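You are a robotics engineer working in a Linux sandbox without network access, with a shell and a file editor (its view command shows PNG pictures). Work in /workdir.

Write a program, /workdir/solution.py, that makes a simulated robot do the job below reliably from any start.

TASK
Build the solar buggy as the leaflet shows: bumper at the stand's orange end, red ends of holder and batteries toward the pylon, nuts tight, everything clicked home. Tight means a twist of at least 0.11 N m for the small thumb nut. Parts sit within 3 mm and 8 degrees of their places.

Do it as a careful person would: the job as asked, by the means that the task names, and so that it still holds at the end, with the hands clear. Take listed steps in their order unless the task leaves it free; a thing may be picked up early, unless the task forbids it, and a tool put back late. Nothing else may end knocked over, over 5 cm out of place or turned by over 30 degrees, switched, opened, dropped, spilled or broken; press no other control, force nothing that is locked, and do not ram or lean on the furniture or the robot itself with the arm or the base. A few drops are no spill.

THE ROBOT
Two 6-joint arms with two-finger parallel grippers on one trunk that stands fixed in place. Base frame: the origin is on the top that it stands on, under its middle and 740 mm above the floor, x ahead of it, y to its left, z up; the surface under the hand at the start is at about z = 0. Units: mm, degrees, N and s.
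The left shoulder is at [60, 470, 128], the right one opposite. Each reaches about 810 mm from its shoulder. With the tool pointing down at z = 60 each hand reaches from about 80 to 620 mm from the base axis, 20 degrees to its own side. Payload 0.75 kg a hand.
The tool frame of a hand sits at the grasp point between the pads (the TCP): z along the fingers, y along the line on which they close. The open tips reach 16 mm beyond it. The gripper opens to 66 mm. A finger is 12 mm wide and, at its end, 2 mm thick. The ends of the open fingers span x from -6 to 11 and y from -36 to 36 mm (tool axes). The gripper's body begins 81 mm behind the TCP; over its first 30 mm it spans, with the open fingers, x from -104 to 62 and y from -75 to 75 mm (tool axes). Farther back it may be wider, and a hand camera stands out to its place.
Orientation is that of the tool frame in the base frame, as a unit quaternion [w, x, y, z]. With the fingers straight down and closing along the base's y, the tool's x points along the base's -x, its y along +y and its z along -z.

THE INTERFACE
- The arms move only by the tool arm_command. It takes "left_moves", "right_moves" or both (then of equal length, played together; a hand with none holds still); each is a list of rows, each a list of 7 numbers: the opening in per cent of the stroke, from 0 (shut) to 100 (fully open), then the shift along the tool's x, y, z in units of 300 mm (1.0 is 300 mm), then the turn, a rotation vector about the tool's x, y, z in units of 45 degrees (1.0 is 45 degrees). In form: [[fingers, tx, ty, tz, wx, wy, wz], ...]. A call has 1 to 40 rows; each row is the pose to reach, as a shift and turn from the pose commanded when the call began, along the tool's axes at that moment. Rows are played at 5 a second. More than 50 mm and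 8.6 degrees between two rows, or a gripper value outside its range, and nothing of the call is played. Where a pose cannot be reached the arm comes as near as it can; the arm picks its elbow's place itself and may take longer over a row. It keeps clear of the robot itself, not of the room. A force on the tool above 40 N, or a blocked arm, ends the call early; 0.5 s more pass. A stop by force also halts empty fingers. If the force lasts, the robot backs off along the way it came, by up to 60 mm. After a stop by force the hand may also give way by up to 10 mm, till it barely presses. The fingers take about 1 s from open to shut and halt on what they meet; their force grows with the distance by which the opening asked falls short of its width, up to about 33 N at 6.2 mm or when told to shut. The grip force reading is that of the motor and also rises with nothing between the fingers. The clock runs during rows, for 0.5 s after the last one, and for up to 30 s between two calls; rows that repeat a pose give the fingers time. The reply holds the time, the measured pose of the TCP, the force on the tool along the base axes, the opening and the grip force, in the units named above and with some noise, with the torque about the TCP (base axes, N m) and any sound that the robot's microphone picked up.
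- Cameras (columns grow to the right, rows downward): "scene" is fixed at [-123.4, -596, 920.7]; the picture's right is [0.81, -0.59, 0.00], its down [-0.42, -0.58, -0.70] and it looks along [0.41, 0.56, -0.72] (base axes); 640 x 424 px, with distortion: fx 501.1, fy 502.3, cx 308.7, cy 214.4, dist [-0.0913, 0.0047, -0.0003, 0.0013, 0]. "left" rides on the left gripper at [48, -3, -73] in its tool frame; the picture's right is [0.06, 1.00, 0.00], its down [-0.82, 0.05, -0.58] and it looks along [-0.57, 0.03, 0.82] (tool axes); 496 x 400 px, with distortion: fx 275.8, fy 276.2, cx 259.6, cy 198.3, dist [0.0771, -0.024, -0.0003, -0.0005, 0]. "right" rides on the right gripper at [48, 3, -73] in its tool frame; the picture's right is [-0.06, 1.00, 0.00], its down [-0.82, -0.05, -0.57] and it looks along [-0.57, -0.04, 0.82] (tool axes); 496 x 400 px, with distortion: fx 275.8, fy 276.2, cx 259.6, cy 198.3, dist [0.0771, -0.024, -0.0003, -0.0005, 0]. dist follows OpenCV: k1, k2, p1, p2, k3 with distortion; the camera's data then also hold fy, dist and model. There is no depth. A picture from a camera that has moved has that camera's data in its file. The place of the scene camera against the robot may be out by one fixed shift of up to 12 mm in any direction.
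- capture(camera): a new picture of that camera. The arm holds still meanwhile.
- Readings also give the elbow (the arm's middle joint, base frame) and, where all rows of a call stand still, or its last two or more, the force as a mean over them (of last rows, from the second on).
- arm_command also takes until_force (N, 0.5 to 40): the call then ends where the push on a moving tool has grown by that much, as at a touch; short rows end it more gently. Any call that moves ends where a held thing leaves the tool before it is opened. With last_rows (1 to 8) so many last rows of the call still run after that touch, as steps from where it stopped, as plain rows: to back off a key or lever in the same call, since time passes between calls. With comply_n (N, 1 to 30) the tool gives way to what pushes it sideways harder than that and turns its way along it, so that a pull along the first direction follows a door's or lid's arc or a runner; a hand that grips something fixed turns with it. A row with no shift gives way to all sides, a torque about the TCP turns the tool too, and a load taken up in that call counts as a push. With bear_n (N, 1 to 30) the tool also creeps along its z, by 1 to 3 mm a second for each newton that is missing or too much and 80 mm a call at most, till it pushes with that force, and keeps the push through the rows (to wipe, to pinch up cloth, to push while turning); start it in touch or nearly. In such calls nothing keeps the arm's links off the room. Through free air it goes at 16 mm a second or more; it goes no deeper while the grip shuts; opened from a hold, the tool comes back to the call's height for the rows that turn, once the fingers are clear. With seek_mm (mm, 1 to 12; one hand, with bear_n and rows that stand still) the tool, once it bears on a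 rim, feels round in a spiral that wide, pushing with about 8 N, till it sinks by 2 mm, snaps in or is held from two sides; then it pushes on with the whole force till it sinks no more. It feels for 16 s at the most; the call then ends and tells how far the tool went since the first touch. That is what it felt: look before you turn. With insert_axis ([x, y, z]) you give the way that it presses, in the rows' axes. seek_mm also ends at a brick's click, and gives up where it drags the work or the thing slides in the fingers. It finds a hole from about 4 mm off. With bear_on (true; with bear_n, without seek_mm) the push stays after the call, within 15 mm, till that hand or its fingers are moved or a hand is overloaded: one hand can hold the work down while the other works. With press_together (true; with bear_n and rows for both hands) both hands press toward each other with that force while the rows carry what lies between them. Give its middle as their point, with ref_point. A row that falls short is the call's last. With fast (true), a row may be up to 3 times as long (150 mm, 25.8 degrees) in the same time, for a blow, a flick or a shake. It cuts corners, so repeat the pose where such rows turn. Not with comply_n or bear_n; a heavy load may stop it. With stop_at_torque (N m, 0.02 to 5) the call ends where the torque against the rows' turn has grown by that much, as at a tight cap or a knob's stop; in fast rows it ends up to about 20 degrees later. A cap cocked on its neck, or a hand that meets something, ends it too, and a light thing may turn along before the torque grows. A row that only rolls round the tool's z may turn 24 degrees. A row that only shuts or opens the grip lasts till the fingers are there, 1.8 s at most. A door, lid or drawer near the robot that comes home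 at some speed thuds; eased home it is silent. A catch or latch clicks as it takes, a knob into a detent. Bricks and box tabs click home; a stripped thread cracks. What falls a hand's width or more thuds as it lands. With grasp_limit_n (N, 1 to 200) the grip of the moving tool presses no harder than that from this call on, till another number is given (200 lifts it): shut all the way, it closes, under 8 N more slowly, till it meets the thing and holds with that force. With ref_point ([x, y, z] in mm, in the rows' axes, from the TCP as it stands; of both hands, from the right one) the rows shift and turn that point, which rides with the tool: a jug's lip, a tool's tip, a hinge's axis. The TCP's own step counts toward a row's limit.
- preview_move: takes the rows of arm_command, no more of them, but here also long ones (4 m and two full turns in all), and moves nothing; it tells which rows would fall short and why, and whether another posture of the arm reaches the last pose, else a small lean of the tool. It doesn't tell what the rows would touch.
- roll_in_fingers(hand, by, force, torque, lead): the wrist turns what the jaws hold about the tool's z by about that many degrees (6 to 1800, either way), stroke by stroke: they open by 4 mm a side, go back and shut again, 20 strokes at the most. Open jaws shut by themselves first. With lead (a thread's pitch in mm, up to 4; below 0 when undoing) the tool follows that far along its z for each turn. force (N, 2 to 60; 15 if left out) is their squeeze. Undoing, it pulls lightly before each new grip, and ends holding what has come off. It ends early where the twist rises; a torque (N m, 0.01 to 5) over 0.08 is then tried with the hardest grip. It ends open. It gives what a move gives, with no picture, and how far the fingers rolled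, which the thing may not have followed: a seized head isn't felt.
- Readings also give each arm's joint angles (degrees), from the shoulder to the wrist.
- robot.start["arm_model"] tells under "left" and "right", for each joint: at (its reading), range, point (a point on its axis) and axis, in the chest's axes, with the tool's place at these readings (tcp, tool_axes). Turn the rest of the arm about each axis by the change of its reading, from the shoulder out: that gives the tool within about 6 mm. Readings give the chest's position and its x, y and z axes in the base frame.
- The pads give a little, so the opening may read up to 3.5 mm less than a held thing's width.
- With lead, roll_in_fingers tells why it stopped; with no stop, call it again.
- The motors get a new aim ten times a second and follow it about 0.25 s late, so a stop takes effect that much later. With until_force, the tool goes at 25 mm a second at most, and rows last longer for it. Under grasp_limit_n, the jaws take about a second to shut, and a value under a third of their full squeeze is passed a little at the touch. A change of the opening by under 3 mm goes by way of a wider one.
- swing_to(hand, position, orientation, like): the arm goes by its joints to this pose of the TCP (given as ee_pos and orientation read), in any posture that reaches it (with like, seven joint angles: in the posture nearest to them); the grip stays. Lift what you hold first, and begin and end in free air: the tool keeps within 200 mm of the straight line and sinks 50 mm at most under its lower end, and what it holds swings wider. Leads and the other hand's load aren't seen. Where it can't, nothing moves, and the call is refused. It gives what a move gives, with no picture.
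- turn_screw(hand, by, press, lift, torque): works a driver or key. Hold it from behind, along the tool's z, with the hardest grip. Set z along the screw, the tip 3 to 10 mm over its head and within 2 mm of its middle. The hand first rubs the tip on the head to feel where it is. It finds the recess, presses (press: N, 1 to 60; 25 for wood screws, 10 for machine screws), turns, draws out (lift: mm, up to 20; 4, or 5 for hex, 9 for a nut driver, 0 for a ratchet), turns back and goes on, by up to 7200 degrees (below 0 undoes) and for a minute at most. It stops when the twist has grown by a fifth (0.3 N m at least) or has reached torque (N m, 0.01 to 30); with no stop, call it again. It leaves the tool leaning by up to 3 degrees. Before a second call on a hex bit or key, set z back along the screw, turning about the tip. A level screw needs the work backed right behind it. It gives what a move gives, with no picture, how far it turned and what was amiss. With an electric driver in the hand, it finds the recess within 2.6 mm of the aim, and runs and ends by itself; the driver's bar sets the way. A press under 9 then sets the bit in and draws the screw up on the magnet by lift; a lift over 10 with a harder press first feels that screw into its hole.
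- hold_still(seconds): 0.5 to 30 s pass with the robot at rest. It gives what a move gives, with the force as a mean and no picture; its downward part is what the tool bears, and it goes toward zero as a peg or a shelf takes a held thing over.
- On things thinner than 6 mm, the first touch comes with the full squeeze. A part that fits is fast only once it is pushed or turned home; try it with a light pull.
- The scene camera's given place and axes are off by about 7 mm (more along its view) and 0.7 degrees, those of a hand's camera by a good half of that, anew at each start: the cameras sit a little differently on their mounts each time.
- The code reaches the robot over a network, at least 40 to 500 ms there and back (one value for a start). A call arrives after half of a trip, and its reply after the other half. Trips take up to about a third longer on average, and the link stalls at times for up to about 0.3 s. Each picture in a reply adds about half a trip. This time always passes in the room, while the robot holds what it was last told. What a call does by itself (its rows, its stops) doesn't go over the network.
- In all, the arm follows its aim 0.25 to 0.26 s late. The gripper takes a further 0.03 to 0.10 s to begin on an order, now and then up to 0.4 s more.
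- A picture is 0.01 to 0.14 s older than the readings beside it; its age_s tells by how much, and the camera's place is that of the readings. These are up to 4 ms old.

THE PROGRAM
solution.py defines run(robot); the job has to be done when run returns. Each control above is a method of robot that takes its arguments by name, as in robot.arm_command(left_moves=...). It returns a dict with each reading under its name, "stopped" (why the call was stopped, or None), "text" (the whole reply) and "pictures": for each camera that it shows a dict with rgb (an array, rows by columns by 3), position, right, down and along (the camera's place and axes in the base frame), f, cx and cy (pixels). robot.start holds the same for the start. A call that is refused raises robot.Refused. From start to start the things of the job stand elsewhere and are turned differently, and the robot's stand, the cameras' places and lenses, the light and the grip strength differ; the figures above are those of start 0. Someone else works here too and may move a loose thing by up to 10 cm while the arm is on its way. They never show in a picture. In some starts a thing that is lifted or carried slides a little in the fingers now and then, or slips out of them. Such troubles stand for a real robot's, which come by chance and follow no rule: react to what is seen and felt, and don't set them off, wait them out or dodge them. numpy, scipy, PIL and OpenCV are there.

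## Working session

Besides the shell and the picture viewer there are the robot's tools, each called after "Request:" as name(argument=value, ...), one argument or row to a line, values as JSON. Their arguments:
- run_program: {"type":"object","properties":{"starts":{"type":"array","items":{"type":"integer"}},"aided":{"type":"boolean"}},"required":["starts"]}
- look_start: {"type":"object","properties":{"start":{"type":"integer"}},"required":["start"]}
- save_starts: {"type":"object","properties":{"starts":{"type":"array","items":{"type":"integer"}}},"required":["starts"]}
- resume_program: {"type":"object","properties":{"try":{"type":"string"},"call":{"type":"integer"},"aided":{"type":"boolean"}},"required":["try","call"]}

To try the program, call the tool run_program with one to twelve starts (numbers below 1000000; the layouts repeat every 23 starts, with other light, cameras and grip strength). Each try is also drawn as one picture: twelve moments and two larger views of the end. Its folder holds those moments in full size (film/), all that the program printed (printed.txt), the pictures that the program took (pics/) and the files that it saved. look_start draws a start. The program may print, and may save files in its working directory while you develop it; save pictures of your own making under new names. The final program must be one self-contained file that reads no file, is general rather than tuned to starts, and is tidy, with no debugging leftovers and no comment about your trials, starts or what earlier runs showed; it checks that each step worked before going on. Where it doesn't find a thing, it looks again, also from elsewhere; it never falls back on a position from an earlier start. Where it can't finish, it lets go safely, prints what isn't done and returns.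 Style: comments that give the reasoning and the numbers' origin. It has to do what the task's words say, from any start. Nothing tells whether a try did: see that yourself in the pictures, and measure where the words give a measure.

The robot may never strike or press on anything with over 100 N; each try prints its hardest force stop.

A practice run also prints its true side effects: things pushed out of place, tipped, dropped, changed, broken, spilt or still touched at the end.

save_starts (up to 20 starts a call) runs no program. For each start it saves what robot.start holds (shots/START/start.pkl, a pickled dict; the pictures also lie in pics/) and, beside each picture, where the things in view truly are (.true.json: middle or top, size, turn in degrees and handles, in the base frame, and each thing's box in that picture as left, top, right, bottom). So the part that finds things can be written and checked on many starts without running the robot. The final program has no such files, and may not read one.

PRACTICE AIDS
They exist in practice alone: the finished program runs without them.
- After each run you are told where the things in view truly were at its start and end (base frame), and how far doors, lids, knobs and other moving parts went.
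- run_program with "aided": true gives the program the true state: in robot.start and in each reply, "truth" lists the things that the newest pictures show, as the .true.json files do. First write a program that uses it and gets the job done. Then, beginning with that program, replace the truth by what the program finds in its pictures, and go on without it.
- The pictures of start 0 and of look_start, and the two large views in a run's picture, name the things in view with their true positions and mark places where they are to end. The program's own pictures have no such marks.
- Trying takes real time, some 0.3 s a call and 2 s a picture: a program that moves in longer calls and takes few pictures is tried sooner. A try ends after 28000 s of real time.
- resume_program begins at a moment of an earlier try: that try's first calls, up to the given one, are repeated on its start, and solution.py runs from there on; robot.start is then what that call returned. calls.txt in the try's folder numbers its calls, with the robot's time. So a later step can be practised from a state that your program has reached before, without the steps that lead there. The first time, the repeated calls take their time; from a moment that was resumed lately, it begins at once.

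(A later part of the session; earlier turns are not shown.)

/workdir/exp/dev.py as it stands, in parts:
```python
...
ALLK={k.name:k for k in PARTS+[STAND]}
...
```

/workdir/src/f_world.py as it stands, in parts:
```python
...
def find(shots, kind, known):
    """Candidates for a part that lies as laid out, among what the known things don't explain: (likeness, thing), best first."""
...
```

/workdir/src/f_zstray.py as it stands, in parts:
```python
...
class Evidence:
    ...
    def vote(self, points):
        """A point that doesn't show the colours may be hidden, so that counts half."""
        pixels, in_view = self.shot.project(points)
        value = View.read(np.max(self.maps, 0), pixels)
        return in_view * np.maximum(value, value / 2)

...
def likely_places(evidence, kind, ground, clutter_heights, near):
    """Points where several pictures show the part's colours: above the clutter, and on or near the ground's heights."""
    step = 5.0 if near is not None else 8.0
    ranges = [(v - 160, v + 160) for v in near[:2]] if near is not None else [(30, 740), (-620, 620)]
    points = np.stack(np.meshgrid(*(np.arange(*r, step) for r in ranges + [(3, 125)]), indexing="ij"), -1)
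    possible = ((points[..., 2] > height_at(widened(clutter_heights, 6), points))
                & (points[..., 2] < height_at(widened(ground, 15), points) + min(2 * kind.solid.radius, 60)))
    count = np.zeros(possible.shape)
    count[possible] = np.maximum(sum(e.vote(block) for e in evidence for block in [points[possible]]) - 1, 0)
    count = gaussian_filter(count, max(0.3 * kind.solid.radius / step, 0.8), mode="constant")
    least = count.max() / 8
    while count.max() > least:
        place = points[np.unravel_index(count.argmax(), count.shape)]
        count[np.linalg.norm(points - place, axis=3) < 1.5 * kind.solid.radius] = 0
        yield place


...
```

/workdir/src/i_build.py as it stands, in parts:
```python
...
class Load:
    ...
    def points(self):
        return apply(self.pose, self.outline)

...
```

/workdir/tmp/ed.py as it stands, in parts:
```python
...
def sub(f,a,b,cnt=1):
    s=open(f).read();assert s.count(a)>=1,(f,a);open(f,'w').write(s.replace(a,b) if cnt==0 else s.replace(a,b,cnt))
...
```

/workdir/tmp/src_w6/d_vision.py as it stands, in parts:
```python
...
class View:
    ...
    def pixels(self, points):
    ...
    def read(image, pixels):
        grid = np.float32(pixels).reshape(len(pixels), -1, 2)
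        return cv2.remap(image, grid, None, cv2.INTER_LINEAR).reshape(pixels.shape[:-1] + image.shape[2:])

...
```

```bash
cd /workdir; cat src/i_build.py; cat exp/dev.py exp/steps.py
```

```text
# ------------------------------------------------------------------ building

STOPOVER_COST = 8.0
BARE_STAND = Kind("stand", moved(STAND.pieces, shift(z=-STAND_TOP)), "wood orange", 360, raised=STAND_TOP)
PADS = shift(PAD_X, 0, 12)  # where the fingers touch a part
PITCH = 0.8  # of the posts' M5 thread
CLICK_FORCE = 14.0  # N: the catches take 6 to 14
TWIST = 0.16  # N m: the 0.11 asked for, with room for the error of the torque reading
STROKE_END = 140.0  # the wrist rolls from minus this to plus this, well within its range


def press_direction(out):
    """A level push on the propeller's shaft would tip the buggy, so it is aimed down toward the bumper."""
    return unit(out + 0.3 * UP)


class Load:
    """A part in the fingers: its pose in the tool frame, and that pose's covariance."""

    def __init__(self, arm, grasp, t, rest):
        self.arm, self.grasp, self.kind, self.pose, self.rest = arm, grasp, grasp.kind, t, rest
        self.outline = surface_points(*zip(self.kind.solid.low, self.kind.solid.high), 15)
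        self.covariance = self.spread([0.8, 0.5, 0.8], [0.7, 1.5, 0.7])
        self.mask = self.edges = None

    def points(self):
        return apply(self.pose, self.outline)

    def spread(self, mm, degrees):
        """Covariance from standard deviations at the pads, along the tool's axes."""
        pinched = carry_twist(inverse(PADS) @ self.pose)
        return pinched @ spread(mm, degrees) @ pinched.T

    def is_held(self):
        return self.grasp.width - 5 < self.arm.gap < self.grasp.width + 3

    def check(self):
        if not self.is_held():
            raise Trouble("the %s has left the fingers" % self.kind.name)

    def has_slid(self, view):
        """The camera rides on the hand, so a part that sits firm keeps its edges on the same rows."""
        self.check()
        edges = view.level_edges()
        match = {rows: np.corrcoef(self.edges, np.roll(edges, -rows, 0)[self.mask])[0, 1] for rows in range(-12, 13)}
        return match[0] < max(0.2, 0.5 * max(match.values()))

    def measure(self, shot, others, plain=False):
        """Sees how the part sits in the fingers. plain: only the table is behind it, so all its edges can be trusted."""
        self.check()
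        if self.mask is not None and not self.has_slid(shot.view):
            return note("steady", shot=shot, held=self.pose)  # dev
            return
        to_camera, scene = inverse(self.arm.mount), shot.scene(others)
        # A part slides mostly along the fingers, or swings between the pads.
        tries = [(0, self.covariance, 3, 0.07)] * (self.mask is None)
        tries += [(0, self.covariance + self.spread([1.2, 0.3, 3], [0.7, 3, 0.7]), 14, 0.03)]
        tries += [(swing, self.spread([3, 0.5, 3], [1.5, 8, 1.5]), 14, 0) for swing in (0, -14, 14) if plain]
        fits = []
        for swing, covariance, reach, favour in tries:
            guess = to_camera @ PADS @ spin("y", swing) @ inverse(PADS) @ self.pose
            found = fit(shot.view, self.kind.solid, guess, covariance, reach, scene)
            fits.append((found.quality + favour, found, covariance))
        _, found, covariance = max(fits, key=lambda entry: entry[0])
        seen = self.arm.mount @ found.pose
        change = twist_between(PADS, seen @ inverse(self.pose) @ PADS)  # dev
        note("in hand" if self.mask is None else "SLID", np.array([f[1].quality for f in fits]), found.runs, change[:3], change[3:] / DEG, shot=shot, held=seen)  # dev
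        self.pose, self.covariance = seen, np.linalg.inv(np.linalg.inv(covariance) + found.information / 2)
        self.mask = shot.covered([Thing(self.kind, shot.tool() @ seen)]) & (cv2.erode(shot.view.free, np.ones((9, 1))) > 0)
        self.edges = shot.view.level_edges()[self.mask]


class Builder(Table):
    def __init__(self, robot):
        super().__init__(robot)
        self.built, self.load, self.last_seen = [], None, None

    def frame(self):
        return self.buggy.pose if self.buggy else self.stand.pose @ shift(z=STAND_TOP)

    def planner(self, step, *without, pressing=False):
        return Planner(self.arms, step, self.frame(), self.room(*without), pressing)

    def plan(self, step):
        """The cheapest way on: (thing, stance at the start, stance at the end, the rest there or None for the seat)."""
        options, upright = [], step.kind.rests[0]
        for thing in self.loose:
            if thing.kind is step.kind:
                planner = self.planner(step, thing)
                direct = planner.direct(thing.pose)
                options += [(*direct, thing, None)] if direct else []
                if not direct or direct[0] > 2 * STOPOVER_COST:
                    stop = planner.stopover(thing.pose, upright)
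                    options += [(stop[0] + STOPOVER_COST, *stop[1:], thing, upright)] if stop else []
        if not options:
            raise Lost("no way to bring the %s to its place" % step.kind.name)
        cost, start, end, thing, rest = min(options, key=lambda option: option[0])
        note("plan", step.kind.name, start.arm.name, rest is None, cost, thing.pose[:2, 3], start.opening, end.opening, np.degrees(np.arccos(-np.array([(s.part @ s.grasp.pose)[2, 2] for s in (start, end)]))), start.grasp.pose[:3, 3])  # dev
        return thing, start, end, rest

    def take_up(self, thing):
        """From here on the part counts as missing until it is built in or laid down."""
        self.loose.remove(thing)
        self.last_seen = thing.centre()

    def confirm(self, shot, thing):
        """Checks a part that is about to be touched; gives its pose as this arm sees it."""
        found = shot.sight(thing, self.things(), 2, 3)
        seen = shot.camera() @ found.pose
        note("hover", found.quality, found.likeness, found.runs, (seen - thing.pose)[:3, 3], shot=shot, thing=thing.pose)  # dev
        if found.quality < (0.53 if thing.rest else 0.45):
            raise Trouble("the %s isn't where it was" % thing.kind.name)
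        thing.pose = laid_down(thing, seen).pose
        return pose(seen[:3, 3], thing.pose[:3, :3])

    def pick(self, thing, start):
        arm, grasp = start.arm, start.grasp
        self.use(arm)
        arm.opening = start.opening
        self.travel(arm, start.part @ grasp.pose @ shift(z=-HOVER))
        self.take_up(thing)
        arm.line(self.confirm(self.look(arm), thing) @ grasp.pose @ shift(z=-22), 10)
        part = self.confirm(self.look(arm), thing)
        target = part @ grasp.pose
        arm.settle(target @ shift(z=-16), target[:3, 2], within=0.6)
        arm.line(target, 4)
        if thing.kind is PROPELLER:  # only 2 mm of the hub's wall rise above the blades, so the tips rest on these
            arm.line(target @ shift(z=2), 2, touching=True)
        note("at grasp", twist_between(target, arm.tool())[:3])  # dev
        arm.grip(0, grasp_limit_n=200)
        held = inverse(arm.tool()) @ part
        note("shut", arm.gap, grasp.width, twist_between(target, arm.tool())[:3])  # dev
        self.load = Load(arm, grasp, shift(y=-apply(held, grasp.pinch.frame[:3, 3])[1]) @ held, thing.rest)
        if not self.load.is_held():
            raise Trouble("the fingers missed the %s" % thing.kind.name)
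        arm.line(shift(z=45) @ arm.tool(), 12)
        self.load.measure(self.look(arm, grasp.width), self.things(), plain=True)

    def put_down(self, end, rest):
        load, arm = self.load, self.load.arm
        self.travel(arm, shift(z=35) @ end.part @ inverse(load.pose), load.points())
        load.measure(self.look(arm, load.grasp.width), self.things(), plain=True)
        target = end.part @ inverse(load.pose)
        arm.line(shift(z=5) @ target, 10)
        arm.line(shift(z=-1) @ target, 2, touching=True)
        note("put down", twist_between(target, arm.tool())[:3])  # dev
        self.loose.append(laid_down(Thing(load.kind, np.eye(4), rest), arm.tool() @ load.pose))
        self.let_go(end.opening)

    def let_go(self, opening):
        arm, self.load = self.busy, None
        arm.relax()
        was = arm.tool()
        arm.grip(opening)
        note("opened", twist_between(was, arm.tool())[:3], arm.gap)  # dev
        arm.line(was @ shift(z=-HOVER), 10)

    def frame_in(self, shot, *extra):
        """The chassis's pose as this arm sees it, or, before it is on the stand, the place for it."""
        base = self.buggy or Thing(BARE_STAND, self.frame())
        others = [*extra] + self.things(None if self.buggy else self.stand)
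        found = shot.sight(base, others, 1.5, 0.7)
        if found.quality < 0.5:
            found = max(found, shot.sight(base, others, 4, 2), key=lambda f: f.quality)
        frame = shot.camera() @ found.pose
        change = twist_between(base.pose, frame)  # dev
        note("base", found.quality, found.runs, change[:3], change[3:] / DEG, shot=shot, frame=frame)  # dev
        if found.quality < 0.42:
            raise Trouble("the %s can't be made out" % base.kind.name)
        return frame

    def aim(self, seat, shot):
        """The tool's pose for a seated part, from one picture of both the part and what it goes onto."""
        held = Thing(self.load.kind, shot.tool() @ self.load.pose)
        return self.frame_in(shot, held) @ seat @ inverse(self.load.pose)

    def line_up(self, step, seat, out):
        """Brings the part to just before its seat's mouth. Gives the tool's pose for a seated part, or None if it slid."""
        load, arm = self.load, self.load.arm
        above = arm.tool()
        if step.kind is CHASSIS:  # it hides the stand, so the look is taken from beside it
            arm.line(pose(-50 * np.sign(self.frame()[0, 1]) * self.frame()[:3, 1]) @ above)
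        shot = self.look(arm, load.grasp.width)
        load.measure(shot, self.things())
        target = self.aim(seat, shot)
        if step.kind is CHASSIS:
            arm.line(above)
        for _ in range(3):
            arm.settle(pose((step.lead_in + 4) * out) @ target, -out)
            shot = self.look(arm, load.grasp.width)
            if load.has_slid(shot.view):
                return note("slid near the seat", shot=shot, held=load.pose)  # dev
                return None
            if step.kind is not CHASSIS:
                target = self.aim(seat, shot)
            off = arm.tool()[:3, 3] - target[:3, 3]
            note("off", off, twist_between(target, arm.tool())[3:] / DEG, shot=shot, held=load.pose)  # dev
            if np.linalg.norm(np.cross(off, out)) < 0.7 and np.linalg.norm(twist_between(target, arm.tool())[3:]) < 2 * DEG:
                break
        return target

    def insert(self, step, target, out):
        """Pushes the held part toward its seat, and gives how far from it the hand has stopped (0 at a click)."""
        arm = self.load.arm
        arm.sounds = ""

        def short():
            return 0.0 if "snap" in arm.sounds else (arm.tool()[:3, 3] - target[:3, 3]) @ out
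        arm.line(pose(max(step.lead_in - 6, -1.0) * out) @ target, 2, touching=True)
        note("in", arm.tool()[:3, 3] - target[:3, 3], arm.force, arm.gap, arm.sounds)  # dev
        if not step.has_entered(short()):
            arm.seek(14, -out, 3)
            note("sought", arm.tool()[:3, 3] - target[:3, 3], arm.force, arm.gap, arm.sounds)  # dev
        if step.has_entered(short()) and short() > step.depth + 1:
            arm.line(pose((step.depth - 1 - short()) * out) @ arm.tool(), 3, touching=True)
            note("moved", arm.tool()[:3, 3] - target[:3, 3], arm.force, arm.sounds)  # dev
        if step.has_entered(short()) and step.clicks and "snap" not in arm.sounds:
            arm.push(-CLICK_FORCE * press_direction(out))
            note("pressed", arm.tool()[:3, 3] - target[:3, 3], arm.force, arm.gap, arm.sounds)  # dev
        return short()

    def screw_down(self, seat, end):
        """Runs a nut down its thread stroke by stroke, and tightens it."""
        arm, hold, left = end.arm, end.grasp.pose, THREAD
        self.load = None
        arm.relax()
        for _ in range(16):
            arm.grip(end.opening)
            arm.roll(-STROKE_END, 23)
            shot = self.look(arm)
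            nut = shift(z=max(left, 0)) @ seat
            post = self.frame_in(shot, Thing(NUT, self.frame() @ nut))
            own = shot.sight(Thing(NUT, post @ nut), self.things(), 1.5, 1)  # dev
            note("nut", left, own.quality, (inverse(post @ seat) @ shot.camera() @ own.pose)[:3, 3], arm.tool()[:3, 3] - (post @ seat @ hold)[:3, 3], [(t["centre"], t["yaw"]) for t in SPY.truth if "nut" in t["name"] and t["centre"][2] > 50])  # dev
            post = NUT.nearest_twin(post @ seat, arm.tool() @ inverse(hold))
            arm.settle(shift(z=1.5) @ post @ hold, within=0.5)
            # With a light grip the fingers slip before a fast stroke can strain the thread.
            arm.grip(0, grasp_limit_n=10)
            stopped = arm.roll(STROKE_END, 15, stop_at_torque=0.07)
            left -= PITCH * (arm.wrist() + STROKE_END) / 360
            note("stroke", stopped, arm.wrist(), arm.gap, arm.tool()[:3, 3] - (post @ hold)[:3, 3])  # dev
            if stopped and arm.wrist() < STROKE_END - 40:
                arm.grip(0, grasp_limit_n=200)
                before = arm.wrist()
                tight = arm.roll(min(before + 100, STROKE_END), 2.6, stop_at_torque=TWIST)
                note("tighten", tight, arm.wrist() - before, arm.force)  # dev
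                if tight:
                    return
        raise Lost("a nut turns without getting tight")

    def seat(self, step, end):
        """Takes the held part into its seat's mouth and lets go. Tells whether it is home."""
        load, arm = self.load, self.load.arm
        seat, out = inverse(self.frame()) @ end.part, (self.frame() @ step.seat)[:3, 2]
        ready = pose((step.lead_in + 25) * out) @ end.part
        self.travel(arm, ready @ inverse(load.pose), load.points())
        for _ in range(4):
            target = self.line_up(step, seat, out)
            short = np.inf if target is None else self.insert(step, target, out)
            if step.has_entered(short):
                break
            arm.line(ready @ inverse(load.pose), 5)
        else:
            raise Trouble("the %s won't go into its place" % step.kind.name)
        if step.kind is NUT:
            self.screw_down(seat, end)
        # A part that has entered is never pulled back: its catch might hold and lift the whole buggy.
        self.let_go(end.opening)
        if step.kind is NUT or "snap" in arm.sounds or not step.clicks and short < 1.3:
            return self.add(step, seat, arm)
        self.loose.append(Thing(step.kind, pose(max(short, 0) * out) @ end.part, None))
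        return False

    def in_mouth(self, step, thing):
        """The seat (in the chassis's frame) whose mouth the part stands in, or None."""
        seat = step.kind.nearest_twin(self.frame() @ step.seat, thing.pose)
        out, off = (self.frame() @ step.seat)[:3, 2], thing.centre() - apply(seat, thing.solid.middle)
        if (np.linalg.norm(np.cross(off, out)) < 3.5 and -3 < off @ out < step.lead_in
                and np.linalg.norm(twist_between(seat, thing.pose)[3:]) < 14 * DEG):
            return inverse(self.frame()) @ seat

    def finish(self, step, thing, seat):
        """Brings a part home that stands in its seat's mouth, with the fingertips. Tells whether it is home."""
        end, out = self.planner(step, thing, pressing=step.kind is not NUT).ending(), (self.frame() @ step.seat)[:3, 2]
        if not end:
            raise Trouble("there is no room to press the %s" % step.kind.name)
        arm, hold = end.arm, inverse(self.frame()) @ end.part @ end.grasp.pose
        self.use(arm)
        arm.opening = end.opening
        high = (thing.centre() - apply(self.frame() @ seat, thing.solid.middle)) @ out
        self.travel(arm, pose((high + 35) * out) @ self.frame() @ hold)
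        self.take_up(thing)
        shot = self.look(arm)
        self.confirm(shot, thing)
        target, arm.sounds = self.frame_in(shot, thing) @ hold, ""
        if step.kind is NUT:
            arm.line(pose(THREAD * out) @ target, 6)
            self.screw_down(seat, end)
            self.let_go(end.opening)
            return self.add(step, seat, arm)
        arm.opening = end.grasp.width
        arm.settle(pose((high + 6) * out) @ target, -out)
        arm.line(pose(-1.5 * out) @ target, 2, touching=True)
        for force in (CLICK_FORCE, 2 * CLICK_FORCE) if step.clicks else (7,):
            if "snap" not in arm.sounds:
                arm.push(-force * press_direction(out))
                note("tips", force, arm.tool()[:3, 3] - target[:3, 3], arm.force, arm.sounds)  # dev
        short = (arm.tool()[:3, 3] - target[:3, 3]) @ out
        arm.relax()
        arm.line(pose(40 * out) @ target, 8)
        arm.grip(STROKE / 2)
        if "snap" in arm.sounds or short < 1.5:
            return self.add(step, seat, arm)
        self.loose.append(Thing(step.kind, pose(short * out) @ self.frame() @ seat, None))
        return False

    def add(self, step, seat, arm=None):
        """Takes a part for built in, and sees where the buggy has come to stand."""
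        self.built.append((step, seat))
        pieces = [piece for done, t in self.built for piece in moved(done.kind.pieces, t)]
        self.buggy = Thing(Kind("buggy", pieces, "teal", 360, raised=STAND_TOP), self.frame())
        if arm:
            self.buggy.pose = laid_down(self.buggy, self.frame_in(self.look(arm))).pose
        return True

    def recover(self, step):
        """After a trouble: backs off, and lays a part that is still held on the table."""
        arm, load = self.busy, self.load
        if load:
            self.last_seen = apply(arm.tool() @ load.pose, load.kind.solid.middle)
        if load and not load.is_held():
            self.load, load = None, None
        arm.line(shift(z=40) @ arm.tool(), 10)
        if load:
            held = Stance(arm, Grasp(load.kind, load.grasp.pinch, inverse(load.pose), 0), None, None, 0)
            self.put_down(self.planner(step).stopover(None, load.rest, held)[2], load.rest)

    def perform(self, step):
        """Does one step of the leaflet, with fresh attempts where something goes wrong."""
        done, pressed = len(self.built) + 1, 0
        for _ in range(5):
            try:
                to_do = sum(other.kind is step.kind for other in STEPS[len(self.built):])
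                while sum(thing.kind is step.kind for thing in self.loose) < to_do:
                    self.search(step.kind, self.last_seen)
                entered = [(thing, self.in_mouth(step, thing)) for thing in self.loose if thing.kind is step.kind]
                entered = [pair for pair in entered if pair[1] is not None]
                if entered and pressed < 2:
                    pressed += 1
                    self.finish(step, *entered[0])
                else:
                    pressed = 0
                    thing, start, end, rest = self.plan(step)
                    self.pick(thing, start)
                    self.put_down(end, rest) if rest else self.seat(step, end)
            except Trouble as trouble:
                print("%s; trying again" % trouble)
                note("TROUBLE", trouble, self.busy.tool()[:3, 3])  # dev
                self.recover(step)
            if len(self.built) == done:
                return
        raise Lost("the %s couldn't be fitted" % step.kind.name)

import pickle,time,zlib,base64,traceback
np.set_printoptions(precision=2,suppress=True,linewidth=250)
class Spy:
    def __init__(s,robot,n=0):
        s.robot,s.n,s.start,s.Refused,s.t,s.recs=robot,n,robot.start,robot.Refused,0,[];s.truth=[];s.log=open('log.txt','w');s.raw=open('raw.txt','w');s.t0=time.time()
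    def __getattr__(s,name):
        def call(**k):
            r=getattr(s.robot,name)(**k);s.n+=1;s.truth=r.get('truth') or s.truth;s.t=r.get('time_s',s.t)
            if name!='capture':
                o={a:b for a,b in k.items() if not a.endswith('_moves')}
                s.raw.write(f"#{s.n} {name} {o} {[(a,len(b),np.round(b[-1],3).tolist()) for a,b in k.items() if a.endswith('_moves')]}\n{r.get('text')}\n");s.raw.flush()
                odd={a:b for a,b in r.items() if not a.startswith(('left','right','chest','time_s','text','pictures','truth')) and b}
                if r.get('stopped') or r.get('heard'): note('   !',r.get('heard') or '',(r.get('stopped') or '')[:150])
            return r
        return call
SPY=None
def fmt(v):
    return f'{v:.2f}' if isinstance(v,(float,np.floating)) else str(np.round(v,2)+0) if isinstance(v,np.ndarray) else str(v)
def note(*a,**k):
    if SPY is None: return
    SPY.log.write(f'{SPY.n} '+' '.join(map(fmt,a))+'\n');SPY.log.flush()
    if k:
        if 'shot' in k: s=k.pop('shot');k.update(arm=s.arm.name,q=s.q,gap=s.gap)
        SPY.recs.append(dict(k,n=SPY.n,what=a[0],built=len(B.built),kind=STEPS[min(len(B.built),len(STEPS)-1)].kind.name))
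ALLK={k.name:k for k in PARTS+[STAND]}
def dump(b):
    th=lambda t:(t.kind.name,t.pose,t.kind.rests.index(t.rest) if t.rest else None)
    return dict(n=SPY.n,arms=[{k:v for k,v in a.__dict__.items() if k!='robot'} for a in b.arms],stand=th(b.stand),loose=[th(t) for t in b.loose],frame=b.frame(),
        leaflets=[(2*l.solid.high[1],l.pose) for l in b.leaflets],heights=b.heights.astype(np.uint8),built=[(STEPS.index(s),t) for s,t in b.built],busy=b.arms.index(b.busy) if b.busy else None)
def restore_builder(robot,d):
    b=Builder.__new__(Builder);b.robot=robot;b.arms=[]
    for v in d['arms']:
        a=Arm.__new__(Arm);a.__dict__.update(v);a.robot=robot;a.sounds='';b.arms.append(a)
    th=lambda n,p,r:Thing(ALLK[n],p,None if r is None else ALLK[n].rests[r])
    b.stand=th(*d['stand']);b.loose=[th(*x) for x in d['loose']];b.leaflets=[Thing(leaflet(w),p) for w,p in d['leaflets']]
    b.heights=d['heights'].astype(np.float32);b.layers=Room.layered(b.heights);b.built=[];b.buggy=None;b.busy=None if d['busy'] is None else b.arms[d['busy']]
    b.load=b.last_seen=None
    for i in d['built']: b.add(*((STEPS[i],STEPS[i].seat) if isinstance(i,int) else (STEPS[i[0]],i[1])))
    if b.buggy: b.buggy.pose=d['frame']
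    return b
def save(name):
    pickle.dump(dump(B),open(f'state_{name}.pkl','wb'));pickle.dump(SPY.recs,open('recs.pkl','wb'))
def begin(robot):
    global SPY,B
    if STATE:
        d=pickle.loads(zlib.decompress(base64.b64decode(STATE)));SPY=Spy(robot,d['n']);B=restore_builder(SPY,d)
    else:
        SPY=Spy(robot);B=Builder(SPY);B.survey();save(0)
        note('chart',[(t.kind.name,*t.pose[:2,3].round().astype(int).tolist()) for t in B.loose])
    return B
def run(robot):
    try:
        b=begin(robot)
        for step in STEPS[len(b.built):LAST]:
            note('=====',len(b.built),step.kind.name,'t',round(SPY.t),'real',round(time.time()-SPY.t0))
            b.perform(step);save(len(b.built))
    except Exception:
        note(traceback.format_exc()[-900:]);pickle.dump(SPY.recs,open('recs.pkl','wb'))
```

```bash
cd /workdir/tmp; for f in ed.py w1.py core.py x3.py x6.py x8.py dry.py fake.py lg.sh; do echo "## $f"; cat $f; done; ls ../runs | tr '\n' ' '; ls ../shots | tr '\n' ' '
```

```text
## ed.py
import os;os.chdir('/workdir')
def sub(f,a,b,cnt=1):
    s=open(f).read();assert s.count(a)>=1,(f,a);open(f,'w').write(s.replace(a,b) if cnt==0 else s.replace(a,b,cnt))
def between(f,a,b,new):
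    s=open(f).read();i=s.index(a);j=s.index(b,i) if b else len(s);open(f,'w').write(s[:i]+new+s[j:])
A,B,C,D,E,F,G,H,I=['src/'+n+'.py' for n in 'a_geometry b_solids c_parts d_vision e_arm f_world g_plan h_table i_build'.split()]
## w1.py
from data import *
C=pickle.load(open('cams.pkl','rb'))
def setup(k):
    rb,log=survey(k);arms=[Arm(rb,n) for n in ('left','right')];A={a.name:a for a in arms}
    for a in arms: a.gains,a.mount=C[k,a.name]
    return arms,[Shot(A[h],q,66,p) for h,q,p in log]
if __name__=='__main__':
  for k in map(int,sys.argv[1:]):
    arms,shots=setup(k);t0=time.time();ims=[]
    for i,s in enumerate(shots):
        items=[];txt=''
        for kind in (STAND,CHASSIS):
            for g in guesses(s,kind):
                if g[0][0]<.45: continue
                cam=s.camera();f=max((fit_from_afar(s.view,kind.solid,inverse(cam)@t,spread(10,3),12) for o,t in g),key=lambda f:f.quality)
                W=cam@f.pose;items.append((kind.solid,f.pose));txt+=f' {g[0][0]:.2f}/{f.quality:.2f}/{f.runs}'
                print(i,kind.name,round(g[0][0],2),round(f.quality,2),f.runs,W[:3,3],round(heading(W)))
        ims.append(draw(s.view,items,.75,roi=(0,0,496,400),text=f'{i}'+txt))
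    print(time.time()-t0);mont(ims,'m.png',5)
def restore(k):
    arms,shots=setup(k);E,TW,TH,SG=pickle.load(open('cal.pkl','rb'))[k]
    for a,e in zip(arms,E):a.errors=e
    for s,t in zip(shots,TW):s.twist=t
    return arms,shots,[Thing(KINDS[n],p) for n,p in TH],SG
## core.py
# loads the source parts into one namespace for offline work
import glob,os,pickle,sys,json,time
_here=os.path.dirname(os.path.abspath(__file__))
for _f in sorted(glob.glob(_here+'/../src/[a-y]_*.py')):
    exec(compile(open(_f).read(),_f,'exec'))
STATE=None
exec(open(_here+'/../exp/dev.py').read())
np.set_printoptions(precision=2,suppress=True,linewidth=200)
from mont import mont
def rgbof(view):
    return np.clip(view.features@np.linalg.inv(TO_FEATURES).T,0,255).astype(np.uint8)
def draw(view,items,S=3,pad=15,roi=None,size=None,text=None):
    """items: list of Outline or (solid,t,others)"""
    ol=[o if isinstance(o,Outline) else Outline.of(view,o[0],o[1],o[2] if len(o)>2 else (),2.0) for o in items]
    im=rgbof(view)[:,:,::-1]
    if roi is None:
        px=np.concatenate([o.pixels.reshape(-1,2) for o in ol[:1]]+[np.zeros((0,2))])
        if not len(px): px=np.array([[0,0],[495,399]])
        lo=np.maximum(px.min(0)-pad,0).astype(int);hi=np.minimum(px.max(0)+pad,[496,400]).astype(int)
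    else: lo,hi=np.array(roi[:2]),np.array(roi[2:])
    if size: S=size/max(hi-lo)
    im=cv2.resize(np.ascontiguousarray(im[lo[1]:hi[1],lo[0]:hi[0]]),None,fx=S,fy=S,interpolation=cv2.INTER_CUBIC)
    for k,o in enumerate(ol):
        for p in o.pixels.reshape(-1,2):
            q=((p-lo+0.5)*S-0.5).round().astype(int)
            cv2.rectangle(im,(q[0],q[1]),(q[0]+int(S>2.5),q[1]+int(S>2.5)),[(255,0,255),(0,255,255),(0,255,0),(255,255,0)][k%4],-1)
    if text: cv2.putText(im,text,(3,12),0,0.42,(0,0,255),1)
    return im
def campose(p): 
    return pose(p['position'],Rotation.from_matrix(np.array([p['right'],p['down'],p['along']],float).T).as_matrix())
def runrecs(run):
    """records of a run with rebuilt shots"""
    from data import loadpic
    d=glob.glob(f'/workdir/runs/{run}*')[0]
    st=pickle.load(open(sorted(glob.glob(d+'/state_*.pkl'))[0],'rb'));b=restore_builder(None,st);arms={a.name:a for a in b.arms}
    out=[];shots={}
    caps=[int(l.split()[0]) for l in open(d+'/calls.txt') if 'capture' in l];pics=[f for f in sorted(glob.glob(d+'/pics/*.png'),key=lambda f:int(os.path.basename(f).split('_')[0])) if '/000_' not in f]
    caps=caps[len(caps)-len(pics):]
    for r in pickle.load(open(d+'/recs.pkl','rb')):
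        if 'arm' in r:
            f=pics[caps.index(r['n']):][:1] if r['n'] in caps else []
            if f and r['n'] not in shots: shots[r['n']]=Shot(arms[r['arm']],r['q'],r['gap'],loadpic(f[0]))
        r['shot']=shots.get(r['n']);out.append(r)
    return b,out
def assembly(n): return Solid([p for s in STEPS[:n] for p in moved(s.kind.pieces,s.seat)])
## x3.py
from w1 import *
def chart(k,log=print):
    arms,shots=setup(k);t0=time.time()
    known=[find_landmark(shots,kind) for kind in (STAND,CHASSIS)]
    adjust(arms,shots,6);resight(shots,known,known,3);adjust(arms,shots)
    L=find_leaflets(shots);txt=''
    for kind in PARTS[1:]:
        c=find(shots,kind,known+L,kind.rests[:1])
        txt+=f' {kind.name[:3]} '+','.join(f'{100*l:.0f}' for l,t in c[:kind.count])+'|'+','.join(f'{100*l:.0f}' for l,t in c[kind.count:][:1])
        new=[t for l,t in c[:kind.count] if l>.3];known+=new
        resight(shots,new,known+L,4);adjust(arms,shots,3)
    resight(shots,known,known+L,2);adjust(arms,shots)
    L=find_leaflets(shots);H=clutter(shots,known+L)
    bad=''
    for t in truth(k):
        kind,T=truepose(t);c=[x for x in known if x.kind is kind]
        e=min(([np.linalg.norm((x.pose-T)[:2,3]),np.linalg.norm(twist_between(T,kind.nearest_twin(x.pose,T))[3:])/DEG] for x in c),default=[99,99])
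        if e[0]>12 or e[1]>6: bad+=f' {kind.name}:{e[0]:.0f}/{e[1]:.0f}'
    log(k,round(time.time()-t0),txt,'L',[(round(l.pose[0,3]),round(l.pose[1,3]),round(heading(l.pose)),round(2*l.solid.high[1])) for l in L],'BAD'+bad if bad else '')
    return arms,shots,known,L,H
def job(k):
    arms,shots,known,L,H=chart(k)
    return [a.errors for a in arms],[s.twist for s in shots],[(t.kind.name,t.pose) for t in known],[(2*l.solid.high[1],l.pose) for l in L],H
if __name__=='__main__':
    ks=list(map(int,sys.argv[1:])) or range(20)
    old=pickle.load(open('chart.pkl','rb')) if os.path.exists('chart.pkl') else {}
    old.update(zip(ks,multiprocessing.Pool(2).map(job,ks,1)));pickle.dump(old,open('chart.pkl','wb'))
## x6.py
from w1 import *
CH=pickle.load(open('chart.pkl','rb'))
def world(k):
    rb=Rb(k);arms=[Arm(rb,n) for n in ('left','right')];E,TW,TH,L,H=CH[k]
    for a,e in zip(arms,E):a.errors=e
    return arms,[Thing(KINDS[n],p) for n,p in TH],[Thing(leaflet(w),p) for w,p in L],Room.layered(H)
def job(k):
    arms,things,L,H=world(k);stand=things[0];loose=things[1:];frame=stand.pose@shift(z=STAND_TOP);built=[];txt='';t0=time.time()
    for step in STEPS:
        best=None
        for th in [t for t in loose if t.kind is step.kind]:
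            room=Room([stand,ROBOT]+L+built+[t for t in loose if t is not th],H)
            P=Planner(arms,step,frame,room);p=P.direct(th.pose)
            if not p or p[0]>22:
                o=P.stopover(th.pose,th.kind.rests[0])
                if o and (not p or o[0]+8<p[0]):
                    p2=P.direct(o[2].part);p=(o[0]+8,o[1],p2[1].arm.name[0]+f'{p2[0]:.0f}' if p2 else 'NO')
            if not best or (p and (not best[0] or p[0]<best[0][0])): best=p,th
        if not best: txt+=f' {step.kind.name[:3]}:MISSING';continue
        p,th=best;loose.remove(th)
        built.append(Thing(step.kind,frame@step.seat))
        txt+=f' {step.kind.name[:3]}:'+(f'{p[1].arm.name[0]}{p[0]:.0f}'+('>'+p[2] if isinstance(p[2],str) else '') if p else f'NO({th.pose[0,3]:.0f},{th.pose[1,3]:.0f})')
    print(k,round(time.time()-t0),stand.pose[:2,3].round(),txt,flush=True)
if __name__=='__main__':
    multiprocessing.Pool(2).map(job,list(map(int,sys.argv[1:])) or range(20),1)
## x8.py
from x6 import *
for k,name in ((10,'propeller'),(13,'propeller'),(4,'holder'),(7,'keeper')):
    arms,things,L,H=world(k);stand=things[0];frame=stand.pose@shift(z=STAND_TOP)
    if k==10: print([np.degrees(a.limits).round().tolist() for a in arms][0])
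    i=[s.kind.name for s in STEPS].index(name);step=STEPS[i]
    th=max([t for t in things if t.kind.name==name],key=lambda t:t.pose[0,3])
    room=Room([stand,ROBOT]+L+[t for t in things[1:] if t is not th],H);P=Planner(arms,step,frame,room)
    a=int(name=='propeller');arm=arms[a];tools=th.pose@P.poses
    m=np.minimum(*(arm.margin(arm.roughly(tools@shift(z=-b))) for b in (0,HOVER)));B=P.bounds(th.pose)[a]
    print(k,name,th.pose[:2,3].round(),round(heading(th.pose)),'finite',np.isfinite(B).sum())
    for j in (np.argsort(-m)[:4] if a else np.argsort(B)[:12]):
        t=tools[j];g=P.grasps[j]
        print('  w',g.width,'lean',round(angle_between(t[:3,2],-UP)),'m',m[j].round(),(arm.roughly(t)/DEG).round(),(arm.roughly(t@shift(z=-HOVER))/DEG).round(),g.fits,np.round(room.widest_opening(t,g.width),1),round(room.hand_clearance(t@shift(z=-HOVER),g.width+4,9),1),round(room.hand_clearance(shift(z=45)@t,g.width+4,9),1),round(arm.margin(arm.roughly(shift(z=45)@t))),bool(stance(arm,g,th.pose,room)))
## dry.py
# dry run of the dev solution on the kinematic stand-in, with fits that always agree
import sys,os,pickle
k=int(sys.argv[1]) if len(sys.argv)>1 else 0
from x6 import *
import fake
f=fake.Fake(k);os.chdir('/tmp');G={};exec(open('/workdir/solution.py').read(),G)
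def survey(self):
    E,TW,TH,L,H=CH[k];T=[G['Thing'](G['ALLK'][n],p) for n,p in TH];self.stand=T[0];self.loose=T[1:];self.leaflets=[G['Thing'](G['leaflet'](w),p) for w,p in L];self.heights=H;self.layers=G['Room'].layered(H)
    for a in self.arms:a.glide(a.solve(G['hand_pose'](a,*G['PARK'])))
G['Table'].survey=survey;G['STATE']=None
G['fit']=lambda view,solid,guess,*a,**k:G['Fit'](guess,np.eye(6),.8,100)
G['Load'].has_slid=lambda *a:False
G['Shot'].colour_match=lambda *a:1.
og=G['Arm'].grip;opick=G['Builder'].pick;W=[0]
def pick(self,thing,start): W[0]=start.grasp.width;return opick(self,thing,start)
G['Builder'].pick=pick
oc=f.arm_command
def ac(**k):
    r=oc(**k)
    for n in ('left','right'):
        if r[n+'_finger_gap']<.1:r[n+'_finger_gap']=W[0]-1
    return r
f.arm_command=ac
G['run'](f);print(os.popen('grep -c . /tmp/log.txt; grep -A12 Traceback /tmp/log.txt; tail -n 12 /tmp/log.txt').read(),f.calls,round(f.t))
## fake.py
from core import *
class Fake:
    """kinematic stand-in: checks rows and reach, renders nothing"""
    class Refused(Exception): pass
    def __init__(s,k):
        s.start=pickle.load(open(f'{os.path.dirname(os.path.abspath(__file__))}/../shots/{k}/start.pkl','rb')) if isinstance(k,int) else k
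        s.arms={n:Arm(s,n) for n in ('left','right')};s.t=0;s.calls=0;s.gap={'left':66.,'right':66.}
    def reply(s):
        r={'stopped':None,'time_s':s.t,'text':''}
        for n,a in s.arms.items():
            q=a.q-a.lead(a.q,0)*0.3;t=a.chain(q)[0];qq=Rotation.from_matrix(t[:3,:3]).as_quat()
            r.update({n+'_ee_pos':t[:3,3],n+'_orientation':[qq[3],*qq[:3]],n+'_joint angles':np.insert(np.degrees(q),2,0),n+'_finger_gap':s.gap[n],n+'_force':[0,0,0],n+'_mean force':[0,0,0],n+'_grip_force':0,n+'_ft_torque':[0,0,0]})
        return r
    def hold_still(s,seconds): s.t+=seconds;return s.reply()
    def roll_in_fingers(s,**k): r=s.reply();r['stopped']='tight';return r
    def capture(s,camera): return {'pictures':{camera:s.start['pictures'][camera]}}
    def arm_command(s,left_moves=None,right_moves=None,**o):
        s.calls+=1
        for n,rows in (('left',left_moves),('right',right_moves)):
            if rows is None: continue
            assert 1<=len(rows)<=40
            a=s.arms[n];T=a.chain(a.q)[0];last=np.eye(4)
            for r in rows:
                d=pose(np.array(r[1:4])*300,turn(np.array(r[4:])*45*DEG));tw=twist_between(last,d);last=d
                assert np.linalg.norm(tw[:3])<=50 and np.linalg.norm(tw[3:])<=(24 if np.abs(tw[:5]).max()<1e-6 else 8.6)*DEG and 0<=r[0]<=100,tw
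                a.q=a._invert(T@d,a.q);assert a.q is not None
                assert (a.q>a.limits[:,0]).all() and (a.q<a.limits[:,1]).all(),np.degrees(a.q)
            s.t+=.2*len(rows)+.7;s.gap[n]=r[0]*.66
        r=s.reply()
        if o.get('stop_at_torque'):
            s.k=getattr(s,'k',0)+1
            if s.k%4 in (2,3): a.q[5]=0;r=s.reply();r['stopped']='torque'
        s.m=getattr(s,'m',0)+(len(left_moves or right_moves)==8)
        if len(left_moves or right_moves)==8 and s.m%3==0: r['heard']='snap'
        return r
if __name__=='__main__':
    os.chdir('/tmp');exec(open('/workdir/solution.py').read());f=Fake(int(sys.argv[1]) if len(sys.argv)>1 else 0);run(f);print('dry run ok',f.calls,round(f.t))
## lg.sh
#!/bin/bash
# lg.sh RUN_start FROMSTEP [TOSTEP] [extra filter]
awk -v a="$2" -v b="${3:-99}" '/=====/{k=$3} k>=a&&k<=b' /workdir/runs/$1/log.txt | grep -v -E "travel|steady|opened|at grasp| base |${4:-zzzz}" | sed 's/stopped in row//;s/; the commanded.*//;s/np.float64//g;s/  */ /g' | cut -c1-${W:-130}
002_start6 003_start0 004_start0 005_start0 006_start0 006_start6 007_start0 007_start3 007_start9 008_start0 008_start1 009_start0 009_start2 010_start0 010_start2 011_start0 011_start2 012_start0 012_start1 012_start2 012_start3 012_start4 012_start5 012_start6 012_start7 012_start8 012_start9 013_start10 013_start11 013_start12 013_start13 013_start14 013_start15 013_start16 013_start17 013_start18 013_start19 014_start0 015_start0 016_start0 017_start0 018_start0 019_start16 019_start18 019_start19 019_start3 019_start6 019_start8 020_start3 021_start3 022_start3 023_start3 024_start3 025_start3 026_start16 026_start42 026_start8 026_start9 027_start3 028_start9 0 1 10 11 12 13 14 15 16 17 18 19 2 3 4 5 6 7 8 9 # NOTES (dev only)
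```

```bash
cd /workdir/tmp; cat data.py; cat > e1.py <<'EOF'
from ed import *
sub('exp/dev.py',"t.kind.rests.index(t.rest) if t.rest else None)","None if not t.rest else -1 if t.rest is t.kind.laid_out else t.kind.rests.index(t.rest))")
sub('exp/dev.py',"None if r is None else ALLK[n].rests[r])","None if r is None else ALLK[n].laid_out if r<0 or (r==0 and n=='panel' and p[2,3]>6) else ALLK[n].rests[r])")
sub('tmp/x3.py',"find(shots,kind,known+L,kind.rests[:1])","find(shots,kind,known+L)")
sub(D,'''        grid = np.float32(pixels).reshape(len(pixels), -1, 2)
        return cv2.remap(image, grid, None, cv2.INTER_LINEAR).reshape(pixels.shape[:-1] + image.shape[2:])''','''        flat = np.float32(pixels).reshape(-1, 2)
        grid = np.resize(flat, (1 + len(flat) // 128, 128, 2))  # OpenCV takes only so many rows and columns
        values = cv2.remap(image, grid, None, cv2.INTER_LINEAR).reshape((-1,) + image.shape[2:])
        return values[:len(flat)].reshape(pixels.shape[:-1] + image.shape[2:])''')
sub('src/f_zstray.py',"sum(e.vote(block) for e in evidence for block in [points[possible]]) - 1","sum(e.vote(points[possible]) for e in evidence) - 1")
EOF
python3 e1.py; cd ..; for r in 026_start8 025_start3 026_start16; do echo == $r; grep -n -E "search|TROUBLE|=====|Lost" runs/$r/log.txt | tail -n 8 | cut -c1-200; ls runs/$r | tr '\n' ' '; done
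```

```text
from core import *
def nominal(h):
    s=1 if h=='left' else -1
    return pose([47.7,-2.85*s,-73.2],Rotation.from_matrix(np.array([[0.06*s,0.9982,0],[-0.8169,0.049*s,-0.5746],[-0.5736,0.0347*s,0.8184]]).T).as_matrix())
class Rb:
    def __init__(s,k): s.start=pickle.load(open(f'/workdir/shots/{k}/start.pkl','rb'))
def loadpic(f):
    p=json.load(open(f[:-4]+'.json'));p['rgb']=cv2.imread(f)[:,:,::-1].copy()
    for k in ('position','right','down','along'):p[k]=np.array(p[k])
    return p
def survey(k):
    rb=Rb(k)
    if k>=10: return rb,pickle.load(open(f'/workdir/runs/013_start{k}/log.pkl','rb'))[1]
    arms={n:Arm(rb,n) for n in ('left','right')};log=[]
    for f in sorted(glob.glob(f'/workdir/runs/012_start{k}/pics/*.png'))[3:]:
        h='left' if 'left' in f else 'right';p=loadpic(f)
        log.append((h,arms[h].solve(campose(p)@inverse(nominal(h))),p))
    return rb,log
def truth(k):
    out=[]
    for f in glob.glob(f'/workdir/shots/{k}/**/*.true.json',recursive=True):
        j=json.load(open(f))
        for t in (j if isinstance(j,list) else j.get('things',j)):
            if not any(o['name']==t['name'] and o['centre']==t['centre'] for o in out): out.append(t)
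    return out
if __name__=='__main__':
    print(truth(0)[:3]);print([len(truth(k)) for k in range(20)])
    ims=[]
    for k in range(0,20):
        rb,log=survey(k)
        best=[]
        for h,q,p in log:
            r=p['rgb'].astype(float);m=((r[...,2]>r[...,1]*1.5)&(r[...,0]>r[...,1]*1.25)&(r[...,2]>50)).astype(np.uint8)
            n,l,s,c=cv2.connectedComponentsWithStats(m)
            if n>1:
                i=1+s[1:,4].argmax();x,y,w,hh,a=s[i]
                if x>5 and y>5 and x+w<490 and y+hh<395: best.append((a,p['rgb'][max(0,y-8):y+hh+8,max(0,x-8):x+w+8]))
        best.sort(key=lambda b:-b[0]);im=best[0][1][::-1,::-1,::-1];s=300/max(im.shape);ims.append(cv2.resize(im,None,fx=s,fy=s,interpolation=cv2.INTER_CUBIC))
    mont(ims[:18],'m.png',6)
NAMES={'buggy chassis':'chassis','wheel axle':'axle','panel spacer':'spacer','roof panel':'panel','buggy motor':'motor','axle keeper':'keeper','bumper':'bumper','twin cell holder':'holder','solar battery':'battery','switch block':'switch','small thumb nut':'nut','motor pylon':'pylon','saddle clip':'clip'}
KINDS={k.name:k for k in PARTS+[STAND]}
def truepose(t):
    k=KINDS[NAMES[t['name']]];yaw=t['yaw']+{'motor':90}.get(k.name,0)
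    T=on_table(*t["centre"][:2],yaw)@k.rests[0].pose
    return k,(T@shift(3.8) if k.name=='motor' else T)
== 026_start8
397:620 ===== 15 pylon t 1501 real 1090
431:668 TROUBLE the pylon has left the fingers [288.67 -39.82 111.28]
436:677 search pylon [(np.float64(0.29), [125.0, 311.0, 13.0], 2)]
461:723 search pylon []
467:    self.search(step.kind, self.last_seen)
469:  File "solution.py", line 1754, in search
470:    raise Lost("the %s is nowhere to be seen" % kind.name)
471:<run_path>.Lost: the pylon is nowhere to be seen
calls.txt film film.png log.txt pics printed.txt raw.txt recs.pkl solution.py state_0.pkl state_1.pkl state_10.pkl state_11.pkl state_12.pkl state_13.pkl state_14.pkl state_15.pkl state_2.pkl state_3.pkl state_4.pkl state_5.pkl state_6.pkl state_7.pkl state_8.pkl state_9.pkl == 025_start3
205:1187 search propeller [(np.float64(0.34), [486.0, -237.0, 6.0], 0)]
230:1233 search propeller [(np.float64(0.4), [498.0, -240.0, 6.0], 0), (np.float64(0.4), [486.0, -237.0, 6.0], 0), (np.float64(0.39), [490.0, -251.0, 6.0], 0)]
234:1235 TROUBLE the propeller isn't where it was [ 487.98 -227.09   77.46]
239:1244 search propeller [(np.float64(0.36), [493.0, -233.0, 6.0], 0)]
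264:1290 search propeller [(np.float64(0.43), [490.0, -239.0, 6.0], 0), (np.float64(0.41), [485.0, -228.0, 6.0], 0), (np.float64(0.36), [491.0, -253.0, 6.0], 0)]
268:1292 TROUBLE the propeller isn't where it was [ 488.98 -238.58   78.81]
274:    raise Lost("the %s couldn't be fitted" % step.kind.name)
275:<run_path>.Lost: the propeller couldn't be fitted
calls.txt film film.png log.txt pics printed.txt raw.txt recs.pkl solution.py state_18.pkl == 026_start16
205:331 ===== 9 battery t 745 real 499
241:381 TROUBLE the buggy can't be made out [283.3  -58.    64.85]
251:392 TROUBLE the battery isn't where it was [156.64  29.13  84.22]
257:403 search battery [(np.float64(0.32), [115.0, 35.0, 7.0], 0), (np.float64(0.23), [130.0, 12.0, 7.0], 0), (np.float64(0.23), [147.0, 48.0, 7.0], 0)]
281:448 search battery [(np.float64(0.36), [117.0, 29.0, 7.0], 0), (np.float64(0.36), [132.0, 22.0, 7.0], 0), (np.float64(0.35), [161.0, 16.0, 7.0], 0)]
285:451 TROUBLE the battery isn't where it was [120.6   26.3   73.53]
291:    raise Lost("the %s couldn't be fitted" % step.kind.name)
292:<run_path>.Lost: the battery couldn't be fitted
calls.txt film film.png log.txt pics printed.txt raw.txt recs.pkl solution.py state_0.pkl state_1.pkl state_2.pkl state_3.pkl state_4.pkl state_5.pkl state_6.pkl state_7.pkl state_8.pkl state_9.pkl 
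```

```bash
cd /workdir/tmp; export OMP_NUM_THREADS=1 OPENBLAS_NUM_THREADS=1; cp chart.pkl chart_old.pkl; time python3 x3.py > x3.log 2>&1; cat x3.log | cut -c1-260
```

```text
1 26  axl 66,64| pan 69| pro 81| kee 76,64|28 hol 69| bat 77,47|39 bum 83|28 spa 83,81| nut 84,82| cli 84|26 swi 66| pyl 62| mot 60|26 L [(554, -6, 0, 429), (550, 606, 0, 309)] 
3 30  axl 64,60| pan 64| pro 83| kee 80,73|21 hol 64| bat 76,71| bum 82|23 spa 79,71| nut 83,80|29 cli 77| swi 70| pyl 66| mot 59| L [(546, -64, -2, 424), (554, 578, 0, 366)] 
5 28  axl 67,65| pan 66| pro 84| kee 81,78|42 hol 72| bat 81,80| bum 80|32 spa 84,82| nut 88,81| cli 74| swi 64| pyl 62| mot 60| L [(557, 21, 1, 423), (549, 629, 0, 264)] 
6 31  axl 64,62|17 pan 58| pro 79| kee 81,77|14 hol 63|15 bat 74,71|37 bum 83|21 spa 76,72| nut 79,74|25 cli 81| swi 54|25 pyl 61| mot 63| L [(494, -88, -3, 426), (494, 557, 0, 408)] 
9 31  axl 64,62|30 pan 60| pro 82| kee 83,80|24 hol 59| bat 77,68| bum 73|24 spa 81,78| nut 84,82|27 cli 78| swi 69| pyl 64| mot 64| L [(551, -10, 0, 426), (552, 605, 0, 312)] 
11 34  axl 69,68| pan 65| pro 80| kee 88,69|21 hol 68| bat 78,62| bum 83|31 spa 82,80| nut 83,80|21 cli 73| swi 64| pyl 53| mot 57| L [(548, 2, -3, 427), (552, 605, 0, 312)] 
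12 33  axl 68,64| pan 63| pro 81| kee 81,80|22 hol 68|14 bat 73,73|18 bum 84|28 spa 82,81| nut 85,84|18 cli 80| swi 70| pyl 66| mot 62| L [(547, 606, 0, 309), (553, 4, 0, 423)] 
14 32  axl 67,62| pan 66| pro 83| kee 80,70|34 hol 61| bat 75,63|23 bum 82|34 spa 85,80| nut 84,82|36 cli 88| swi 64| pyl 68| mot 62| L [(498, 43, 0, 435), (505, 629, -2, 268)] 
16 34  axl 60,59| pan 63|59 pro 81| kee 77,72|21 hol 61| bat 77,69|21 bum 82|20 spa 79,78| nut 77,68|31 cli 78| swi 64|26 pyl 60| mot 56|24 L [(498, -60, 0, 429), (504, 581, 0, 360)] 
18 32  axl 61,61| pan 66|42 pro 79| kee 76,74|21 hol 64| bat 75,68| bum 76| spa 80,80| nut 83,76|29 cli 76| swi 68| pyl 62| mot 59| L [(555, -68, -1, 424), (561, 577, 0, 369)] BAD holder:12/1 battery:15/2 battery:13/1
0 24  axl 63,57| pan 63| pro 83| kee 80,77|20 hol 60|16 bat 69,64| bum 77|21 spa 79,79| nut 84,82|26 cli 78| swi 67| pyl 56| mot 61|27 L [(540, -43, 2, 427), (548, 604, 0, 315)] 
2 30  axl 61,53| pan 63| pro 82| kee 74,74|27 hol 71| bat 77,76|18 bum 87|29 spa 81,80| nut 85,81| cli 78| swi 70|25 pyl 44| mot 61|22 L [(497, 606, 1, 309), (503, -28, 0, 426)] 
4 29  axl 65,64| pan 62|56 pro 76| kee 83,74|24 hol 56| bat 82,76| bum 78|21 spa 78,76| nut 82,80|22 cli 83| swi 61| pyl 54| mot 59| L [(548, -67, 0, 426), (555, 581, 0, 360)] 
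7 29  axl 64,62|57 pan 72| pro 82| kee 70,61|24 hol 70| bat 78,76| bum 80|26 spa 81,78| nut 84,83| cli 79| swi 65| pyl 58| mot 60| L [(548, 82, 2, 426), (545, 633, 1, 255)] 
8 32  axl 67,57| pan 57| pro 81| kee 67,66|25 hol 63|20 bat 75,63| bum 83|22 spa 81,77| nut 82,80|25 cli 78| swi 56|27 pyl 62| mot 59| L [(503, -109, 0, 428), (504, 553, 0, 412)] 
10 40  axl 63,59| pan 62| pro 80| kee 74,73|67 hol 61| bat 75,74| bum 76|39 spa 82,79|31 nut 85,83|40 cli 80| swi 61| pyl 64| mot 58|24 L [(491, 633, 0, 255), (499, 49, 1, 426)] 
13 37  axl 68,63| pan 62| pro 83| kee 83,72| hol 68| bat 81,78|28 bum 84|25 spa 81,80| nut 83,79|34 cli 82| swi 69| pyl 68| mot 61| L [(498, -51, -2, 426), (503, 580, 0, 363)] 
15 36  axl 67,64| pan 56| pro 81| kee 84,73|30 hol 68| bat 72,64| bum 87|28 spa 81,80| nut 83,80|28 cli 77| swi 67| pyl 59| mot 60| L [(538, 582, 1, 357), (556, -28, 0, 426)] 
17 33  axl 66,62| pan 63|55 pro 84| kee 80,70|18 hol 71| bat 72,69| bum 85|28 spa 81,79| nut 89,83|20 cli 75| swi 65| pyl 66| mot 60| L [(538, -87, -2, 425), (549, 578, 0, 366)] 
19 33  axl 65,63| pan 65| pro 84| kee 79,75|27 hol 72| bat 81,51| bum 76|31 spa 82,77| nut 86,66| cli 82| swi 68|13 pyl 60| mot 61| L [(560, 53, 0, 426), (556, 630, 0, 261)] BAD spacer:12/0 panel:12/1 motor:13/1 switch:13/1
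real	5m25.985s
user	10m7.358s
sys	0m2.707s
```

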